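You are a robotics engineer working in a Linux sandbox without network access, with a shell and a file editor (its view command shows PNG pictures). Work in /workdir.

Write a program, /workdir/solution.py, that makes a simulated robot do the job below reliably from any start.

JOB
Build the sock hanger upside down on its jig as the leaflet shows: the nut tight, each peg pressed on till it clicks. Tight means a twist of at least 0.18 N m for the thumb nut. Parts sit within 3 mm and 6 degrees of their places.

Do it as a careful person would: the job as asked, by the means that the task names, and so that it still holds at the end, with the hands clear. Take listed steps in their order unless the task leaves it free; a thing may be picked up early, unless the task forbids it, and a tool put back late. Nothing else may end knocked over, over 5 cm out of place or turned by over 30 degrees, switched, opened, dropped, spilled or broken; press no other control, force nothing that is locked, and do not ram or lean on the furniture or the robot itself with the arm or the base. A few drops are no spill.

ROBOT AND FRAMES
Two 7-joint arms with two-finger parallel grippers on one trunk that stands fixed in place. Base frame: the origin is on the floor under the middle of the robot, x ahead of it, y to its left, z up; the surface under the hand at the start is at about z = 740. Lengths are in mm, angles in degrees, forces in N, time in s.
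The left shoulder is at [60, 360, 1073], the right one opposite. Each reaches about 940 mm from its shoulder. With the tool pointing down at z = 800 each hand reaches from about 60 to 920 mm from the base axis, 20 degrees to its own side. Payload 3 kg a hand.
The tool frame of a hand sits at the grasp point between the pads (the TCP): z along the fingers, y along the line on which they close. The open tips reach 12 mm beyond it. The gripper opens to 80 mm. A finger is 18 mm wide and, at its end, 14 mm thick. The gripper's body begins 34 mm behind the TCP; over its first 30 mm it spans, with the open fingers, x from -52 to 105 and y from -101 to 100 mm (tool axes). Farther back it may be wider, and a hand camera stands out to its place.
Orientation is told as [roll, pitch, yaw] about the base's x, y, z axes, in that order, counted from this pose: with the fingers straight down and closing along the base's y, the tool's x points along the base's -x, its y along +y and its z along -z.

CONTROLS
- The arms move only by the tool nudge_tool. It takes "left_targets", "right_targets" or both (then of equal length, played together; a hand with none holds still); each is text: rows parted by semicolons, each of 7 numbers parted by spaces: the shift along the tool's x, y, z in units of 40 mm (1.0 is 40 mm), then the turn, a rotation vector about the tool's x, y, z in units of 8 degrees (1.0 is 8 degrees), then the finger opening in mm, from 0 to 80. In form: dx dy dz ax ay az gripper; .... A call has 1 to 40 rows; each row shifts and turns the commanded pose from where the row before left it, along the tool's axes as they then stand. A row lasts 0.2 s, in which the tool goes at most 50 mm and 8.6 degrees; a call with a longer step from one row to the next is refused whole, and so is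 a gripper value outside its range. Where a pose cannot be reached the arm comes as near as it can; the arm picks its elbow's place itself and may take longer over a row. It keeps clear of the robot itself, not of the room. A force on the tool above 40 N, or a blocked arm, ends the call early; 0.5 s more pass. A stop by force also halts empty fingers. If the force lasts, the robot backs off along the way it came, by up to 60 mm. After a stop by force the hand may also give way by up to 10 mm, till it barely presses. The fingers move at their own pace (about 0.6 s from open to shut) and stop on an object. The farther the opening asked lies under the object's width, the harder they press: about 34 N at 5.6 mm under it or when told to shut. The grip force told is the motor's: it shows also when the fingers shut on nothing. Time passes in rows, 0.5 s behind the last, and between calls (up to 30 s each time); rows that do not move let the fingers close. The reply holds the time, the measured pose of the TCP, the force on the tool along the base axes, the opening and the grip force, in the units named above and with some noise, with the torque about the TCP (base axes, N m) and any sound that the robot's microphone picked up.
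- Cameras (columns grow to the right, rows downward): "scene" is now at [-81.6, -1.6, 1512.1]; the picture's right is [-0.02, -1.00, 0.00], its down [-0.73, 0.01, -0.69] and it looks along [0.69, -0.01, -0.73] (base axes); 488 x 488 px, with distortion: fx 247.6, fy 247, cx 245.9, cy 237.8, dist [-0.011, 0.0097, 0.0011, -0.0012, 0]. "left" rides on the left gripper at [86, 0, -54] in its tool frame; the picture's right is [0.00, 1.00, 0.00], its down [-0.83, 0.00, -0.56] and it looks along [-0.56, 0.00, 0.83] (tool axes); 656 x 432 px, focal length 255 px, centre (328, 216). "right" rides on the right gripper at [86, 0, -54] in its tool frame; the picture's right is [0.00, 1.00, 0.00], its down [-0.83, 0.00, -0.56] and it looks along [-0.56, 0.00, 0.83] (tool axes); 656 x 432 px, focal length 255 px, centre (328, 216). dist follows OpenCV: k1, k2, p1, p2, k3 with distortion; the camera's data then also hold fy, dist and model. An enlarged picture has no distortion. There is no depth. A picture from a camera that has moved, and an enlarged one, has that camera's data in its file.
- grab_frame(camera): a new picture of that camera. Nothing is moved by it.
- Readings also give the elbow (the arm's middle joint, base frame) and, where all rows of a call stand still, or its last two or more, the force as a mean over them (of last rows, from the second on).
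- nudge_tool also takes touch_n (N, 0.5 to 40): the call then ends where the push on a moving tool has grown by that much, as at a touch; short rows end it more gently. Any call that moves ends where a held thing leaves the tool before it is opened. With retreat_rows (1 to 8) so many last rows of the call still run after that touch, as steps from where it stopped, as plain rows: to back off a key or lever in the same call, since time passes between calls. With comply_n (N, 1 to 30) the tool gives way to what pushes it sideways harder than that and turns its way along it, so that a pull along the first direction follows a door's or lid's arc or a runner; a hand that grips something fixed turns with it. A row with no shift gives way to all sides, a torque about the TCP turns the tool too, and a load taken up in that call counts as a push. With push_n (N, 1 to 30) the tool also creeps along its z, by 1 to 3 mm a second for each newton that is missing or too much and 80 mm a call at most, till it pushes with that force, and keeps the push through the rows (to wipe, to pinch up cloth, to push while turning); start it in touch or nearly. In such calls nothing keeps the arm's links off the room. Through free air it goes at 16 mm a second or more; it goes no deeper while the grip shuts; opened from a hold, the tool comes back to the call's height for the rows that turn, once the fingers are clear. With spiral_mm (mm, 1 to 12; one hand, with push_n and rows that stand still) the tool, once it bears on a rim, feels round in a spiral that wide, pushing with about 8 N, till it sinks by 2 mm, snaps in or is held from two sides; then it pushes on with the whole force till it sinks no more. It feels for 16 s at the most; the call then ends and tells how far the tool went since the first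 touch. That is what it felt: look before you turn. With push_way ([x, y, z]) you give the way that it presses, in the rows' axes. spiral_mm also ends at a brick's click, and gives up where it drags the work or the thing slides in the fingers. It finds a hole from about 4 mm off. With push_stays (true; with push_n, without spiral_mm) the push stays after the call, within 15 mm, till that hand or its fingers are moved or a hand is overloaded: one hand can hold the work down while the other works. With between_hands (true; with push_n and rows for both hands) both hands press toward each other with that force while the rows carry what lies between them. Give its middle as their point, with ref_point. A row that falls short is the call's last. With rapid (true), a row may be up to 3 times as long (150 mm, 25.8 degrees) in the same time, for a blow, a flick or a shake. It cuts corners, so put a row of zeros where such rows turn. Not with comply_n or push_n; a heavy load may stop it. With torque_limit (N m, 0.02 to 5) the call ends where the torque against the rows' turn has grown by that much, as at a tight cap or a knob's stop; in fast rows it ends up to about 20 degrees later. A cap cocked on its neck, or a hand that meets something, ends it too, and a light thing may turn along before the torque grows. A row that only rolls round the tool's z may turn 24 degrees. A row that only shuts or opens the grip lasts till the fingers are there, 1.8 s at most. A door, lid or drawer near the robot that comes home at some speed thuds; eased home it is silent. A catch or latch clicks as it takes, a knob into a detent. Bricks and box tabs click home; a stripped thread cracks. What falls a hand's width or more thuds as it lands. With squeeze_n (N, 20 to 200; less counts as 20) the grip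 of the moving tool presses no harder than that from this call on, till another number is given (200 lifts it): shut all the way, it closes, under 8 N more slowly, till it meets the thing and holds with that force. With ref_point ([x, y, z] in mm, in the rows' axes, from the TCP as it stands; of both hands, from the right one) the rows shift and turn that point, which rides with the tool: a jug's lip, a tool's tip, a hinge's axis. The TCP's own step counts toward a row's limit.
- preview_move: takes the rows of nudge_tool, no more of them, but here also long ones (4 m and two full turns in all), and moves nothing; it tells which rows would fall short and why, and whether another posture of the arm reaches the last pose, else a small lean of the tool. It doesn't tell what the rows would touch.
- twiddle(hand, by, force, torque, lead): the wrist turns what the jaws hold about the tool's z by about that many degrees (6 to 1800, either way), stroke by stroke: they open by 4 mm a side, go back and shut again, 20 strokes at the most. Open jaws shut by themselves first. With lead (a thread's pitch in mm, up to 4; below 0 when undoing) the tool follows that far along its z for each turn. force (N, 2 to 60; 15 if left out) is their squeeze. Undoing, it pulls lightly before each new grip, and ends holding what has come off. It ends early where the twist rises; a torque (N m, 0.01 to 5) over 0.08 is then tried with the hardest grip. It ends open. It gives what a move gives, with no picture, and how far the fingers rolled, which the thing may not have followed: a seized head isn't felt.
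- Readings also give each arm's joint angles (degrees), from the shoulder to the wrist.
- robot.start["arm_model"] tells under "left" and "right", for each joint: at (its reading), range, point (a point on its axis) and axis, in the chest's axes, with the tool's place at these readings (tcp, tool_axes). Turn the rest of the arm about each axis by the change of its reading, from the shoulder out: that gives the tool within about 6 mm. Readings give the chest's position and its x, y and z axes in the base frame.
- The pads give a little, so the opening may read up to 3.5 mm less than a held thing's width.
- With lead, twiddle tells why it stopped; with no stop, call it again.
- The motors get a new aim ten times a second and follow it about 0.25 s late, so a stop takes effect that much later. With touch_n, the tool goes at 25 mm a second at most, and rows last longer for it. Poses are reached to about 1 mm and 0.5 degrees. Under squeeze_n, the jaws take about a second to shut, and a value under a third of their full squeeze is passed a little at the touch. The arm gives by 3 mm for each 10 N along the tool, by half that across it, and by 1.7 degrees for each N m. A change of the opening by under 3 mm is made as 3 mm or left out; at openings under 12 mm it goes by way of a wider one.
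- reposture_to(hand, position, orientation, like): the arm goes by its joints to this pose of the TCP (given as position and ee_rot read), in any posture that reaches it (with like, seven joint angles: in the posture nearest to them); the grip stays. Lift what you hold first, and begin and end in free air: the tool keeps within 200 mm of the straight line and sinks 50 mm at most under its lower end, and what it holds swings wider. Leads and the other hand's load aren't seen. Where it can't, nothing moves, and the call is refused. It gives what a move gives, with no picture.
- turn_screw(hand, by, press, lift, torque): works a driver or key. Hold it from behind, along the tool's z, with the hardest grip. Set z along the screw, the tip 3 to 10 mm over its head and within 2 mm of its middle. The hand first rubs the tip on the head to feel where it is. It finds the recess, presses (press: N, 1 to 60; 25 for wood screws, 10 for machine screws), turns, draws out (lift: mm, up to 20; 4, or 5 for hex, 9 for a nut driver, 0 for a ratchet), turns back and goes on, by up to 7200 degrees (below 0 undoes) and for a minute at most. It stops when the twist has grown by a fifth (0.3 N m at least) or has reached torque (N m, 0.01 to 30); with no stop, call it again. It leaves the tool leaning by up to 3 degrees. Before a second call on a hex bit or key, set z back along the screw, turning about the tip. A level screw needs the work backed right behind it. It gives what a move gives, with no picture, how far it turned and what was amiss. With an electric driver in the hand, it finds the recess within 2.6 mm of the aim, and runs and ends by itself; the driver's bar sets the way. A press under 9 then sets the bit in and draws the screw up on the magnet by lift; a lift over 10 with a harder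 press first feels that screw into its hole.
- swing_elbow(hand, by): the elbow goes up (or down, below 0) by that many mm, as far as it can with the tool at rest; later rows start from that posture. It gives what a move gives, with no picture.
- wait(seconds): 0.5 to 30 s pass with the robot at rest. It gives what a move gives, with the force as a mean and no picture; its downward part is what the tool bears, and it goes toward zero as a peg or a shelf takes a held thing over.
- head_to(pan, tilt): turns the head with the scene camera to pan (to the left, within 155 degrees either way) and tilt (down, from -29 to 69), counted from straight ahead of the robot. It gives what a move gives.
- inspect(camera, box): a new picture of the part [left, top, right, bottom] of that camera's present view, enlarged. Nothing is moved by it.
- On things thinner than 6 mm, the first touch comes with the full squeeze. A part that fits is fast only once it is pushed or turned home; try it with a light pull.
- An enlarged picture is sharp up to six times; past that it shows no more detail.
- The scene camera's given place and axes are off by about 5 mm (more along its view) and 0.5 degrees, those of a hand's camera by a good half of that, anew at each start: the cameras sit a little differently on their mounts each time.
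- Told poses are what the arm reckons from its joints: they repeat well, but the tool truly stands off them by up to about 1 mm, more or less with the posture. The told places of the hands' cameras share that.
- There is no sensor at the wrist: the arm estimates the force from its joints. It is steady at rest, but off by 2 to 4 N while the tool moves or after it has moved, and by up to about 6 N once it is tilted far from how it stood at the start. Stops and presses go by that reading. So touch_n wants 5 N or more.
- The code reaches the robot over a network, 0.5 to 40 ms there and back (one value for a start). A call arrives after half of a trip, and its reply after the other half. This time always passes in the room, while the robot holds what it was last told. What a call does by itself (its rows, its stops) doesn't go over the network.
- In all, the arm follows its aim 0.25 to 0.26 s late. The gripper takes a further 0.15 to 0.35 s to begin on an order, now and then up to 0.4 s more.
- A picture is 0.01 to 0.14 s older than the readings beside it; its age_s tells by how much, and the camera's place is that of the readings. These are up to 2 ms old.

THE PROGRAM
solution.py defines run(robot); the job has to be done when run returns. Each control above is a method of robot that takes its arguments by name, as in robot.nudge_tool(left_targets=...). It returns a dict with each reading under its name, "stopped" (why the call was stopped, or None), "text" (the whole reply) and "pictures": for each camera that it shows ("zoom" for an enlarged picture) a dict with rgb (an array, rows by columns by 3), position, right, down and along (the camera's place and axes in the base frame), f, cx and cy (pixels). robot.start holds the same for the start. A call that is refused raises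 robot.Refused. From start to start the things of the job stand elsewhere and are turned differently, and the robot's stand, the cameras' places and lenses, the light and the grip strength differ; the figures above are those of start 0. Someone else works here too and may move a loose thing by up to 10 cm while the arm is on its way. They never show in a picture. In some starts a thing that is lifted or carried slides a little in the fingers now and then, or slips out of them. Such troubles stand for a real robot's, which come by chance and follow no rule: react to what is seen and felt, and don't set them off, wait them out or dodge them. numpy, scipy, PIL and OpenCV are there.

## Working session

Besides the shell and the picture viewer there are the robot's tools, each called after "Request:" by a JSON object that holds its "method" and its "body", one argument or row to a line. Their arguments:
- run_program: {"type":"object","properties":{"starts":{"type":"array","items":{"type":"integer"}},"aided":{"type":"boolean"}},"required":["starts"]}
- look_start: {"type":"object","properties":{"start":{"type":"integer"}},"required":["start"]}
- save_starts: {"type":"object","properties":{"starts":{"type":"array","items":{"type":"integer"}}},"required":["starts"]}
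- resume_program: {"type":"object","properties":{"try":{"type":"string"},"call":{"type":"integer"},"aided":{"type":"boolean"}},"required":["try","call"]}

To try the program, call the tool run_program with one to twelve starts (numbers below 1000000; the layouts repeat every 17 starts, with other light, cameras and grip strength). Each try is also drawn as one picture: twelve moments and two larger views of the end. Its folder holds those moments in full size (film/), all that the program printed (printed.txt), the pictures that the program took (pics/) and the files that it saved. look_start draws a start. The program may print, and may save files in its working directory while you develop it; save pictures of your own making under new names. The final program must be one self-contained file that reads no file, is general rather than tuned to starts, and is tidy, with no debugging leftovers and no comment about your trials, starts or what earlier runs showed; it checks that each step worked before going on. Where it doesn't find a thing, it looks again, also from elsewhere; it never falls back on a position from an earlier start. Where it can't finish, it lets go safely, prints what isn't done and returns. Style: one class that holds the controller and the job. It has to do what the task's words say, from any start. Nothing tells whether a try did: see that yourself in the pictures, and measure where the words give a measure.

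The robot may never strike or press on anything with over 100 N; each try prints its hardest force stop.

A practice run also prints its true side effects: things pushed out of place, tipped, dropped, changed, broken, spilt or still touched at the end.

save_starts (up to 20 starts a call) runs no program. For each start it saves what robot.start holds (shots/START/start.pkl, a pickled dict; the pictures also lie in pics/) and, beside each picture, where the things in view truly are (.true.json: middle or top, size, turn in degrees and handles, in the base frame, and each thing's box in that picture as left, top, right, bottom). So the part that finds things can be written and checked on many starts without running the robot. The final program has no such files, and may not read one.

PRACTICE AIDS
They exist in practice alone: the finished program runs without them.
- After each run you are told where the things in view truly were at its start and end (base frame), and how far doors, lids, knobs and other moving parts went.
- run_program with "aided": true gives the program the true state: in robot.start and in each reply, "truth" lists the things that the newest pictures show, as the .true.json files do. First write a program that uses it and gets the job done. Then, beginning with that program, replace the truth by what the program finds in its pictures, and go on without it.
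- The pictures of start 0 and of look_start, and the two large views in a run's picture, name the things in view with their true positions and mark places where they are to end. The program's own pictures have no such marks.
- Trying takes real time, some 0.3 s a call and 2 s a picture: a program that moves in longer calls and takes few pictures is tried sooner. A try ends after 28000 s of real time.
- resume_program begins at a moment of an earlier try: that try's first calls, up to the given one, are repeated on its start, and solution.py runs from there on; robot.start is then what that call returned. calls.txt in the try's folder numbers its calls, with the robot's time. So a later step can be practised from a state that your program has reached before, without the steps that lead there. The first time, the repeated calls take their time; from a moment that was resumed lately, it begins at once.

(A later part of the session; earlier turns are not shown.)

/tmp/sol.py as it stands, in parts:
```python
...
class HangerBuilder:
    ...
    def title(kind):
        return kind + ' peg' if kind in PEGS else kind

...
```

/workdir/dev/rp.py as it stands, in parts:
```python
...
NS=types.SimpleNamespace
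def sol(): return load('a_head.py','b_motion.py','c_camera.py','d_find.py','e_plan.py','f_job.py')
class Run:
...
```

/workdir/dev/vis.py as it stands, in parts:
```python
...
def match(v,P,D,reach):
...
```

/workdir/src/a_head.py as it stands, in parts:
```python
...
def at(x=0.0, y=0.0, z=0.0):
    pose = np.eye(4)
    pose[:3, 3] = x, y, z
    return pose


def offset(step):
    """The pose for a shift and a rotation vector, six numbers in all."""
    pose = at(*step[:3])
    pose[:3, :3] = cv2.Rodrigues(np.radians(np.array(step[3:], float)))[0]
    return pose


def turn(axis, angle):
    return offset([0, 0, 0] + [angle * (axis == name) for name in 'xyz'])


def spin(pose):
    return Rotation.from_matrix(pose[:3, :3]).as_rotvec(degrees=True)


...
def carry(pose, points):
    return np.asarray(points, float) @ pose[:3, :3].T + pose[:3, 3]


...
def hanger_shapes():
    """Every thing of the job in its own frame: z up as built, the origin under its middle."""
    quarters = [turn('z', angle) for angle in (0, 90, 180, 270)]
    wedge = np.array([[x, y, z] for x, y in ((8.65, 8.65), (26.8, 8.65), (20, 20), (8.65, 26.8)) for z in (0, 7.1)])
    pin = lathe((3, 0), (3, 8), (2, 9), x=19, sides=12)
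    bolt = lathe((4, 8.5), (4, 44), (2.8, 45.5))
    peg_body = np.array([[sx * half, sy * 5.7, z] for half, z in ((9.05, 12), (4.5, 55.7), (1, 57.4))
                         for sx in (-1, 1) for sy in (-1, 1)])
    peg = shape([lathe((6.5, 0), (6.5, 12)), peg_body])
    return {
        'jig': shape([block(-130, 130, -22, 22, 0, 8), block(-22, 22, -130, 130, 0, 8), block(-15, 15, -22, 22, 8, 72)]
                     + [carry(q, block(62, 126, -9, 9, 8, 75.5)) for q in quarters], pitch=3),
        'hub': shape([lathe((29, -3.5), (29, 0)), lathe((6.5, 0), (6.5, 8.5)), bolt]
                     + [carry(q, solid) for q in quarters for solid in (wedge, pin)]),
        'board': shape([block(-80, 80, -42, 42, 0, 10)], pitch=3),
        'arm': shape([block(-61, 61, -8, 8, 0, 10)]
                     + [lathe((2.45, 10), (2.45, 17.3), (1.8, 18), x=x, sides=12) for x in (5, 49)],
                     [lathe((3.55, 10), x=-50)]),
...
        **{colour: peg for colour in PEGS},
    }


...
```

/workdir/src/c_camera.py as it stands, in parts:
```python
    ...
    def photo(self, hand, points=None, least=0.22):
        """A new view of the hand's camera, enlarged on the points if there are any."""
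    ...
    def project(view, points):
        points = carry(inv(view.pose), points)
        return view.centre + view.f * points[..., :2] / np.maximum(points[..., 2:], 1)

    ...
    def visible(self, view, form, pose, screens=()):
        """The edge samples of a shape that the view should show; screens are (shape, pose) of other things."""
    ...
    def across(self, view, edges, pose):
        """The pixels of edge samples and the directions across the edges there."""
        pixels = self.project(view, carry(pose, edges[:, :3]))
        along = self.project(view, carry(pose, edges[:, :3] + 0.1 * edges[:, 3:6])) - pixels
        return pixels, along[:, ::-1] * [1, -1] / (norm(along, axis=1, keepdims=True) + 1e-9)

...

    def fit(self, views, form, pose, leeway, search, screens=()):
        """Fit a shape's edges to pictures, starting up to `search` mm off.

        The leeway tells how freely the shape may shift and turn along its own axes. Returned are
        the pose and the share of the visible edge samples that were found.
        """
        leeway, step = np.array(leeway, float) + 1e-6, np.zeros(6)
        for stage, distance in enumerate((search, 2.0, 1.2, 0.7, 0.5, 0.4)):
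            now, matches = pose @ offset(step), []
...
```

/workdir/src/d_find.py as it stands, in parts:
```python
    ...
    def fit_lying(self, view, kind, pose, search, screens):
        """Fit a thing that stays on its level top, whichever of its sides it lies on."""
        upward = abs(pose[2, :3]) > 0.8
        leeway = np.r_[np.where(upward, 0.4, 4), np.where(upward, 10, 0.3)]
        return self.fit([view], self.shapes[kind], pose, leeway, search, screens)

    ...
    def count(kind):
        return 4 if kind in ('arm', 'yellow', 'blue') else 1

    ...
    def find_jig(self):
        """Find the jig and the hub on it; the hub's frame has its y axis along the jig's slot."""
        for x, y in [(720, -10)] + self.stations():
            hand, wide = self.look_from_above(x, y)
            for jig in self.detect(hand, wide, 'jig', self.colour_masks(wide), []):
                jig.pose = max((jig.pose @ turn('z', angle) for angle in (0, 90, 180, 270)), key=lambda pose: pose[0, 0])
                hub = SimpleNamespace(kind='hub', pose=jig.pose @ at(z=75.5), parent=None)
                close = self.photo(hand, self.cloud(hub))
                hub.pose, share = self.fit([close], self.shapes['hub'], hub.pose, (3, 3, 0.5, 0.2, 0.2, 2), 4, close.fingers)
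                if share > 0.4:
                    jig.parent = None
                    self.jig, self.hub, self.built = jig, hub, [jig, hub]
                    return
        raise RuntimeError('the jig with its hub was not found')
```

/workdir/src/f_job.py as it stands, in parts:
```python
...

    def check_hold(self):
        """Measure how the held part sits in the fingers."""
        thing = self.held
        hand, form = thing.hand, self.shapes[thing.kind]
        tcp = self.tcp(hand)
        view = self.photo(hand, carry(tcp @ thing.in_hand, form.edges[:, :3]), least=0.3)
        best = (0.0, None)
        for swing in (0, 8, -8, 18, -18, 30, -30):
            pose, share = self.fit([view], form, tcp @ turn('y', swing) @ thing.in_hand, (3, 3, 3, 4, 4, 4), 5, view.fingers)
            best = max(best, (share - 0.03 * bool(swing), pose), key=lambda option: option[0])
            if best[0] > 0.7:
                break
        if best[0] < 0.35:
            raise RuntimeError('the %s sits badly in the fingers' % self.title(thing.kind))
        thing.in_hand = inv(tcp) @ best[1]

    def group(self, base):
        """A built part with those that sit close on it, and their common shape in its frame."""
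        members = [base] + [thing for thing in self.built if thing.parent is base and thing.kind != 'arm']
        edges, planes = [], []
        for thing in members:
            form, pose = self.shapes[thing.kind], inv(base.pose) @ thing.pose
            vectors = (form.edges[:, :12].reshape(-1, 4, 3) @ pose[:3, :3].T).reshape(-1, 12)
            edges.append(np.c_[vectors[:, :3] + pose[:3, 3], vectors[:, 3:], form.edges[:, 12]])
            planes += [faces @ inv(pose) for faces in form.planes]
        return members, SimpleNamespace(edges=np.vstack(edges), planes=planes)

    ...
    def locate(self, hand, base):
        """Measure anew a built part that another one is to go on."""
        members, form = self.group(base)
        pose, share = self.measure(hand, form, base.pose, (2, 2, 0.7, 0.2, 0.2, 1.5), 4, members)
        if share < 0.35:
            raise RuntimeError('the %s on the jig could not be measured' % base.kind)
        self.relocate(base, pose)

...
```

```bash
cd /workdir/src; cat > /workdir/dev/ed.py <<'E'
def sub(f,a,b):
    f='/workdir/src/'+f; s=open(f).read(); assert s.count(a)>=1,(f,a); open(f,'w').write(s.replace(a,b))
def between(f,a,b,new):
    f='/workdir/src/'+f; s=open(f).read(); i=s.index(a); j=s.index(b,i) if b else len(s); open(f,'w').write(s[:i]+new+s[j:])
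E
PYTHONPATH=/workdir/dev python3 - <<'E'
from ed import *
sub('a_head.py',"sy * 5.7, z]","sy * 5.9, z]")
sub('e_plan.py',"11.4","11.8")
between('c_camera.py','    def fit(self',None,'''    def fit(self, views, form, pose, leeway, search, screens=(), pivot=None):
        """Fit a shape's edges to pictures, starting up to `search` mm off.

        The leeway tells how freely the shape may shift and turn along its own axes, or those of
        the pivot. Returned are the pose and the share of the visible edge samples that were found.
        """
        leeway, step = np.array(leeway, float) + 1e-4, np.zeros(6)
        pivot = pose if pivot is None else pivot
        arm = inv(pivot) @ pose
        for stage, distance in enumerate((search, 2.0, 1.2, 0.7, 0.5, 0.4)):
            now, matches = pivot @ offset(step) @ arm, []
            for view in views:
                edges = self.visible(view, form, now, screens)
                if len(edges) >= 10:
                    scale = view.f / np.median(carry(inv(view.pose) @ now, edges[:, :3])[:, 2])
                    reach = max(2.0, min(distance, search) * scale)
                    pixels, normals = self.across(view, edges, now)
                    found, trust = (self.nearest_edges if stage else self.best_shift)(view, pixels, normals, reach)
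                    tolerance = np.full(len(edges), max(0.6, reach / 3) if stage else 50.0)
                    weight = trust * 12 / len(edges) / max(0.3, 0.15 * scale) ** 2 / (1 if stage else 9)
                    matches.append((view, carry(arm, edges[:, :3]), found, normals, trust, tolerance, weight))
            if not matches:
                return pose, 0.0
            trust, tolerance, weight = (np.concatenate([match[k] for match in matches]) for k in (4, 5, 6))

            def misses(trial):
                return np.concatenate([((self.project(seen, carry(pivot @ offset(trial), points)) - goal) * way).sum(1)
                                       for seen, points, goal, way, *_ in matches])

            for _ in range(4):
                miss = misses(step)
                slopes = np.array([(misses(step + tiny) - miss) / 0.01 for tiny in np.eye(6) * 0.01]).T
                weights = weight / (1 + (miss / tolerance) ** 2)
                step = step - np.linalg.solve(slopes.T @ (slopes * weights[:, None]) + np.diag(leeway ** -2),
                                              slopes.T @ (weights * miss) + step / leeway ** 2)
        return pivot @ offset(step) @ arm, np.mean(trust * (abs(miss) < 2 * tolerance))

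''')
sub('d_find.py',"np.where(upward, 0.4, 4), np.where(upward, 10, 0.3)","np.where(upward, 0, 4), np.where(upward, 10, 0)")
sub('d_find.py',"(3, 3, 0.5, 0.2, 0.2, 2)","(3, 3, 0, 0, 0, 2)")
sub('f_job.py',"(2, 2, 0.7, 0.2, 0.2, 1.5)","(2, 2, 0, 0, 0, 2)")
between('f_job.py','    def check_hold','    def group','''    def check_hold(self):
        """Measure how the held part sits in the fingers, where it can slide down and swing."""
        thing = self.held
        form, tcp = self.shapes[thing.kind], self.tcp(thing.hand)
        view = self.photo(thing.hand, carry(tcp @ thing.in_hand, form.edges[:, :3]), least=0.3)
        pivot = at(*tcp[:3, 3]) @ turn('z', np.degrees(np.arctan2(-tcp[0, 1], tcp[1, 1])))
        pose, share = self.fit([view], form, tcp @ thing.in_hand, (0.4, 0.3, 1.5, 0.2, 1.5, 0.3), 1, view.fingers, pivot)
        for swing in (0, 8, -8, 18, -18, 30, -30):
            if share < 0.7:
                start = tcp @ turn('y', swing) @ thing.in_hand
                other, found = self.fit([view], form, start, (1.5, 0.3, 5, 0.3, 5, 0.3), 6, view.fingers, pivot)
                if found - 0.08 > share:
                    pose, share = other, found - 0.08
        if share < 0.35:
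            raise RuntimeError('the %s sits badly in the fingers' % self.title(thing.kind))
        thing.in_hand = inv(tcp) @ pose

''')
E
cd ../dev; export OMP_NUM_THREADS=1; cat > t_hold.py <<'E'
from rp import *
for name in sys.argv[1:]:
    R=Run(name); S=R.S; b=R.b; want=None; o=[]
    for l in open(R.dir+'/trace.txt'):
        if 'PLAN' in l: want=l.split()[2:4]
        if ' hold ' in l and want:
            n=int(l[1:l.index(']')]); v=R.view(n); k,p0,p1,sh=R.fits[n][0]; h=want[1]; want=None
            b.held=NS(kind=k,hand=h,in_hand=np.linalg.inv(b.tcp(h))@p0); b.photo=lambda *a,**k:v; f=b.fit; L=[]
            b.fit=lambda *a:(L.append(f(*a)),L[-1])[1]
            b.check_hold(); b.fit=f; e=np.linalg.inv(p0)@b.tcp(h)@b.held.in_hand
            o.append(('%s %.1f %.1f %.1f/%.1f %.1f %.1f q%.2f n%d'%(k[0],*e[:3,3],*S.spin(e),L[0][1],len(L))).replace('0.','.'))
    print(name,' | '.join(o[:16]))
E
python3 t_hold.py 018_start0 018_start9
```

```text
018_start0 a -.1 -.1 -1.1/-.0 1.9 .2 q.86 n1 | a .1 -.4 .4/-.0 -.3 -.5 q.98 n1 | a .3 -.0 -.1/-.0 -.1 -.2 q.92 n1 | a .3 .2 -.1/.0 -.0 .1 q.87 n1 | d .3 -.1 -.2/-.0 .2 -.0 q.79 n1 | n .1 -.0 .4/.0 .7 .0 q.89 n1 | r -.1 .1 .1/-.0 .1 .0 q.96 n1 | r -.1 .4 .2/.1 .0 -.0 q.89 n1 | r .9 .1 -.8/-.0 -.8 .0 q.96 n1 | r .3 .2 .0/.1 -.1 .0 q.98 n1 | r -.3 .1 -.1/.0 .1 -.0 q.99 n1 | r -.0 -.1 .3/.1 .0 .1 q.97 n1 | r .3 .3 .0/.1 .1 .0 q1.00 n1 | r -.3 -.3 -.1/-.1 .1 .0 q.94 n1 | r .4 .0 1.1/-.0 -.5 .0 q.93 n1 | r -.1 -.0 .0/.0 .2 .0 q.97 n1
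018_start9 a -.4 .0 -.1/.0 .2 .0 q.96 n1 | a -.0 -.1 .1/-.0 -.0 -.3 q.90 n1 | a -.0 -.1 -.1/-.0 .1 -.1 q.88 n1 | a .3 .0 .2/-.0 -.1 -.0 q.92 n1 | a .2 .0 -.2/.0 -.1 -.1 q.92 n1 | d .2 -.1 .2/-.0 .4 -.0 q.88 n1 | n .1 -.0 .4/-.1 .3 -.0 q.74 n1 | r -.1 .1 .6/.1 .0 .0 q.98 n1 | r -.3 .4 .8/.1 .1 -.0 q.95 n1 | r .2 -.1 .4/-.1 -.1 -.0 q.91 n1 | r -.6 .4 .5/.1 .4 .0 q.94 n1 | r -.0 -.5 .3/-.2 .1 -.0 q.74 n1 | r -.5 -.2 .7/-.1 .6 -.1 q1.00 n1 | r -.3 -.1 .5/-.0 .2 -.0 q.96 n1 | r .3 -.0 .2/-.0 -.4 .0 q.91 n1 | r .5 -.1 -.1/-.0 -.5 -.0 q.89 n1
```

```bash
cd /workdir/src; wc -l *.py; cat mk.sh; cat a_head.py b_motion.py
```

```text
  148 a_head.py
  153 b_motion.py
  165 c_camera.py
  206 d_find.py
  139 e_plan.py
  293 f_job.py
   16 t_collect.py
   62 t_dev.py
 1182 total
#!/bin/sh
cd /workdir/src; cat a_head.py b_motion.py c_camera.py d_find.py e_plan.py f_job.py > /workdir/solution.py
[ "$1" = final ] || cat t_dev.py >> /workdir/solution.py
python3 -m py_compile /workdir/solution.py && wc -l /workdir/solution.py
"""Builds the sock hanger upside down on its jig, in the order of the leaflet.

Parts are found by their colours and measured by fitting their edges in the hand cameras'
pictures. Poses are 4 x 4 matrices in the base frame; lengths are in mm, angles in degrees.
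"""
from itertools import product
from types import SimpleNamespace

import cv2
import numpy as np
from numpy.linalg import inv, norm
from scipy.ndimage import gaussian_filter1d
from scipy.optimize import least_squares
from scipy.spatial import ConvexHull, cKDTree
from scipy.spatial.transform import Rotation

TABLE = 740.0
HANDS = ('left', 'right')
PEGS = ('red', 'yellow', 'blue')
COLOURS = {'jig': 'wood', 'board': 'wood', 'hub': 'white', 'arm': 'teal', 'disc': 'white', 'nut': 'black',
           'red': 'red', 'yellow': 'yellow', 'blue': 'blue'}
FREE = (4, 4, 4, 6, 6, 6)  # leeway of a fit: three shifts and three turns
ENTRY = {'arm': 9.0, 'disc': 35.5, 'nut': 15.5, 'red': 9.0, 'yellow': 7.5, 'blue': 7.5}  # from first touch to seat
THREAD, PITCH, TORQUE = 8.0, 1.25, 0.28
DOWN = np.diag([-1.0, 1.0, -1.0, 1.0])


def at(x=0.0, y=0.0, z=0.0):
    pose = np.eye(4)
    pose[:3, 3] = x, y, z
    return pose


def offset(step):
    """The pose for a shift and a rotation vector, six numbers in all."""
    pose = at(*step[:3])
    pose[:3, :3] = cv2.Rodrigues(np.radians(np.array(step[3:], float)))[0]
    return pose


def turn(axis, angle):
    return offset([0, 0, 0] + [angle * (axis == name) for name in 'xyz'])


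def spin(pose):
    return Rotation.from_matrix(pose[:3, :3]).as_rotvec(degrees=True)


def slant(pose):
    """The angle between a pose's z axis and the vertical."""
    return np.degrees(np.arccos(np.clip(pose[2, 2], -1, 1)))


def carry(pose, points):
    return np.asarray(points, float) @ pose[:3, :3].T + pose[:3, 3]


def tool(x, y, z, side, lean=0.0):
    """A tool pose with the camera toward azimuth `side` and the fingers leaning that way."""
    return at(x, y, z) @ turn('z', side + 180) @ DOWN @ turn('y', lean)


def block(x0, x1, y0, y1, z0, z1):
    return np.array([[x, y, z] for x in (x0, x1) for y in (y0, y1) for z in (z0, z1)], float)


def lathe(*profile, x=0.0, y=0.0, sides=24):
    """Rings round a vertical axis, one for each (radius, height)."""
    a = np.arange(sides) * 2 * np.pi / sides
    return np.vstack([np.c_[x + r * np.cos(a), y + r * np.sin(a), np.full(sides, z)] for r, z in profile])


def shape(solids=(), holes=(), lines=(), pitch=1.2):
    """Convex solids with samples along their edges.

    A sample holds its place, the edge's direction, the normals of the two faces that meet
    there, and whether the edge is sharp; a blunt edge shows only on the outline.
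    """
    edges, planes, up = [], [], np.array([0.0, 0.0, 1.0])
    for solid in solids:
        hull = ConvexHull(solid)
        normals = hull.equations[:, :3]
        planes.append(np.unique(hull.equations.round(5), axis=0))
        for i, (corners, neighbours) in enumerate(zip(hull.simplices, hull.neighbors)):
            for k, j in enumerate(neighbours):
                flatness = normals[i] @ normals[j]
                if j > i and flatness < 0.99999:
                    edges.append((*solid[np.delete(corners, k)], normals[i], normals[j], flatness < 0.85))
    edges += [(a, b, up, up, True) for rim in holes for a, b in zip(rim, np.roll(rim, 1, 0))]
    edges += [(np.array(a), np.array(b), normal, normal, True) for a, b, normal in lines]
    samples = []
    for a, b, *faces in edges:
        count = max(1, round(norm(b - a) / pitch))
        samples += [np.hstack([a + (b - a) * (i + 0.5) / count, (b - a) / norm(b - a), *faces]) for i in range(count)]
    samples = np.array(samples)
    box = np.array([samples[:, :3].min(0), samples[:, :3].max(0)])
    return SimpleNamespace(solids=list(solids), planes=planes, edges=samples, box=box, middle=box.mean(0))


def hanger_shapes():
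    """Every thing of the job in its own frame: z up as built, the origin under its middle."""
    quarters = [turn('z', angle) for angle in (0, 90, 180, 270)]
    wedge = np.array([[x, y, z] for x, y in ((8.65, 8.65), (26.8, 8.65), (20, 20), (8.65, 26.8)) for z in (0, 7.1)])
    pin = lathe((3, 0), (3, 8), (2, 9), x=19, sides=12)
    bolt = lathe((4, 8.5), (4, 44), (2.8, 45.5))
    peg_body = np.array([[sx * half, sy * 5.9, z] for half, z in ((9.05, 12), (4.5, 55.7), (1, 57.4))
                         for sx in (-1, 1) for sy in (-1, 1)])
    peg = shape([lathe((6.5, 0), (6.5, 12)), peg_body])
    return {
        'jig': shape([block(-130, 130, -22, 22, 0, 8), block(-22, 22, -130, 130, 0, 8), block(-15, 15, -22, 22, 8, 72)]
                     + [carry(q, block(62, 126, -9, 9, 8, 75.5)) for q in quarters], pitch=3),
        'hub': shape([lathe((29, -3.5), (29, 0)), lathe((6.5, 0), (6.5, 8.5)), bolt]
                     + [carry(q, solid) for q in quarters for solid in (wedge, pin)]),
        'board': shape([block(-80, 80, -42, 42, 0, 10)], pitch=3),
        'arm': shape([block(-61, 61, -8, 8, 0, 10)]
                     + [lathe((2.45, 10), (2.45, 17.3), (1.8, 18), x=x, sides=12) for x in (5, 49)],
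                     [lathe((3.55, 10), x=-50)]),
        'disc': shape([lathe((27, 0), (27, 3), sides=48), lathe((10, 3), (10, 12))], [lathe((4.6, 12))]),
        'nut': shape([lathe((14.6, 0), (14.6, 12), sides=36)], [lathe((4.4, 12))]),
        **{colour: peg for colour in PEGS},
    }


def resting_poses(kind):
    """How a thing can lie on a level top, each with the turn after which it looks the same."""
    if kind in PEGS:
        return [(np.eye(4), 180), (at(z=6.5) @ turn('x', 90), 360), (at(z=10.25) @ turn('y', 96), 360)]
    return {
        'jig': [(np.eye(4), 90)],
        'board': [(np.eye(4), 180)],
        'arm': [(np.eye(4), 360), (at(z=8) @ turn('x', 90), 360), (at(z=8) @ turn('x', -90), 360)],
        'disc': [(np.eye(4), 1), (at(z=12) @ turn('x', 180), 1)],
        'nut': [(np.eye(4), 1), (at(z=14.6) @ turn('x', 90), 180)],
    }[kind]


def hand_boxes(opening):
    """Boxes round the fingers, body, camera and flange, as (low corner, high corner) in the tool frame."""
    gap = opening / 2
    boxes = [((-20, -100, -50), (20, 100, -34)), ((-32, -100, -100), (32, 100, -50)),
             ((-52, -16, -84), (-30, 16, -47)), ((70, -14, -72), (104, 14, -38)),
             ((20, -14, -100), (80, 14, -62)), ((-46, -46, -260), (46, 46, -100))]
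    for x, near, far, z0, z1 in ((8.8, 0, 14.4, -6, 8), (5.5, 0, 14.4, 8, 12), (10, 5, 23, -18, -6),
                                 (11, 10, 34, -34, -18)):
        boxes += [((-x, gap + near, z0), (x, gap + far, z1)), ((-x, -gap - far, z0), (x, -gap - near, z1))]
    return np.array(boxes, float)


class HangerBuilder:
    """Controls the two arms and their cameras, and does the job with them."""

    def __init__(self, robot):
        self.robot = robot
        self.state = robot.start
        self.arms = robot.start['arm_model']
        self.chest = np.array(robot.start['chest position'], float)
        self.shapes = hanger_shapes()
        self.opening = {hand: 80.0 for hand in HANDS}
        self.lens = {hand: robot.start['pictures'][hand] for hand in HANDS}
        self.mount = {hand: inv(self.tcp(hand)) @ self.camera_pose(self.lens[hand]) for hand in HANDS}
        self.parked = set()
        self.loose = []
        self.built = []
        self.jig = self.hub = self.held = None
        self.pressing = {}
        self.clicked = False

    # ---- kinematics

    def tcp(self, hand):
        pose = at(*self.state[hand + '_position'])
        pose[:3, :3] = Rotation.from_euler('xyz', self.state[hand + '_ee_rot'], degrees=True).as_matrix()
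        return pose @ DOWN

    def shoulder(self, hand):
        return self.chest + self.arms[hand]['point'][0]

    def bearing(self, hand, point):
        x, y = np.array(point[:2]) - self.shoulder(hand)[:2]
        return np.degrees(np.arctan2(y, x))

    def forward(self, hand, angles):
        arm, pose = self.arms[hand], at(*self.chest)
        for axis, point, zero, angle in zip(arm['axis'], arm['point'], arm['at'], angles):
            joint = offset([0, 0, 0, *np.array(axis) / norm(axis) * (angle - zero)])
            joint[:3, 3] = point - joint[:3, :3] @ point
            pose = pose @ joint
        end = at(*arm['tcp'])
        end[:3, :3] = Rotation.from_matrix(np.array(arm['tool_axes']).T).as_matrix()
        return pose @ end

    def stretch(self, hand, pose):
        """The reach to spare at a tool pose, the last joint's rough angle, and the wrist's place."""
        x, y, z = carry(inv(pose), self.shoulder(hand)) + [0, 0, 207]
        spare = 719.4 - np.hypot(z, np.hypot(x, y) - 88)
        roll = np.degrees(np.arctan2(-y, x)) * (1 if hand == 'right' else -1)
        wrist = carry(pose, [*88 * np.array([x, y]) / np.hypot(x, y), -207])
        return spare, (roll + 225) % 360 - 225, wrist

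    def posture(self, hand, pose):
        """Joint angles for a tool pose with the elbow up, and by how much they miss it."""
        limits = np.array(self.arms[hand]['range'], float) + [4, -4]
        limits[3, 0] = 30
        heading = self.bearing(hand, pose[:3, 3]) * (1 if hand == 'right' else -1)
        guess = np.clip([heading, 45, 0, 80, 0, 55, self.stretch(hand, pose)[1]], limits[:, 0] + 1, limits[:, 1] - 1)

        def error(angles):
            miss = inv(pose) @ self.forward(hand, angles)
            return np.r_[miss[:3, 3], 300 * cv2.Rodrigues(miss[:3, :3])[0].ravel(), 0.003 * angles[2]]

        result = least_squares(error, guess, bounds=limits.T, max_nfev=60)
        return result.x, norm(result.fun[:6])

    def within_reach(self, hand, pose):
        """The pose, drawn toward the shoulder as far as the arm's length asks."""
        back = -turn('z', self.bearing(hand, pose[:3, 3]))[:3, 0]
        for _ in range(200):
            if self.stretch(hand, pose)[0] > 4:
                break
            pose = at(*2 * back) @ pose
        return pose

    # ---- motion

    def move(self, hand, *poses, pace=45.0, rest=0, **options):
        """Take the tool along straight lines through the poses; tell whether a touch ended the move."""
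        here, steps = self.pressing.pop(hand, self.tcp(hand)) if poses else None, []
        for pose in poses:
            leg = inv(here) @ pose
            count = int(max(norm(leg[:3, 3]) / pace, norm(spin(leg)) / 8.2)) + 1
            for i in range(count):
                axes = offset([0, 0, 0, *spin(leg) * i / count])[:3, :3]
                steps.append([*axes.T @ leg[:3, 3] / count / 40, *spin(leg) / count / 8])
            here = pose
        rows = [' '.join('%.5f' % value for value in [*step, self.opening[hand]]) for step in steps + [[0] * 6] * rest]
        for first in range(0, len(rows), 40):
            self.state = self.robot.nudge_tool(**{hand + '_targets': ';'.join(rows[first:first + 40])}, **options)
            self.clicked |= any(sound in str(self.state.get('heard')) for sound in ('snap', 'click'))
            stop = self.state['stopped'] or ''
            if self.held and ('left the tool' in stop or self.state[hand + '_grip_width'] < self.held.width - 5):
                kind, self.held = self.held.kind, None
                raise RuntimeError('the %s slipped out of the fingers' % self.title(kind))
            if any('out of reach' in key for key in self.state):
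                raise RuntimeError('the %s arm fell short of a pose' % hand)
            if stop and not options:
                raise RuntimeError('the %s arm was stopped: %s' % (hand, stop))
            if stop:
                return True
        if options and poses:
            self.pressing[hand] = poses[-1]
        return False

    def grip(self, hand, opening):
        self.opening[hand] = opening
        self.move(hand, rest=1)
        return self.state[hand + '_grip_width']

    def safe(self, hand, pose):
        """The pose, raised till the hand and its load pass over all that stands on the table."""
        points = self.corners(hand_boxes(80))
        if self.held:
            points = np.vstack([points, carry(self.held.in_hand, np.vstack(self.shapes[self.held.kind].solids))])
        top = max([TABLE + 121] + [self.cloud(thing)[:, 2].max() for thing in self.built + self.loose])
        return self.within_reach(hand, at(z=max(0, top + 22 - carry(pose, points)[:, 2].min())) @ pose)

    def travel(self, hand, goal, opening=None):
        """Bring a hand to a pose over the table, with the other one out of the way."""
        self.park(*set(HANDS) - {hand})
        self.parked.discard(hand)
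        self.swing(hand, goal, opening)

    def swing(self, hand, goal, opening):
        """Go up, across on a path that suits the joints, and down to the goal."""
        start, end = self.safe(hand, self.tcp(hand)), self.safe(hand, goal)
        if start[2, 3] > self.tcp(hand)[2, 3] + 1:
            self.move(hand, start)
        if opening is not None:
            self.opening[hand] = opening
        first, last = np.array(self.state[hand + '_joint angles']), self.posture(hand, end)[0]
        count = int(np.abs(last - first).max() / 7) + 2
        path = [self.safe(hand, self.forward(hand, first + (last - first) * i / count)) for i in range(1, count)]
        self.move(hand, *path, end)
        self.move(hand, goal, pace=30, rest=2)

    def park(self, *hands):
        for hand in hands:
            if hand not in self.parked:
                self.swing(hand, tool(430, 430 if hand == 'left' else -430, 1050, 180), 80)
                self.parked.add(hand)

    @staticmethod
    def corners(boxes):
        return np.vstack([block(*box.T.ravel()) for box in boxes])

    def cloud(self, thing):
        return carry(thing.pose, self.shapes[thing.kind].edges[::2, :3])

    @staticmethod
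    def title(kind):
        return kind + ' peg' if kind in PEGS else kind
```

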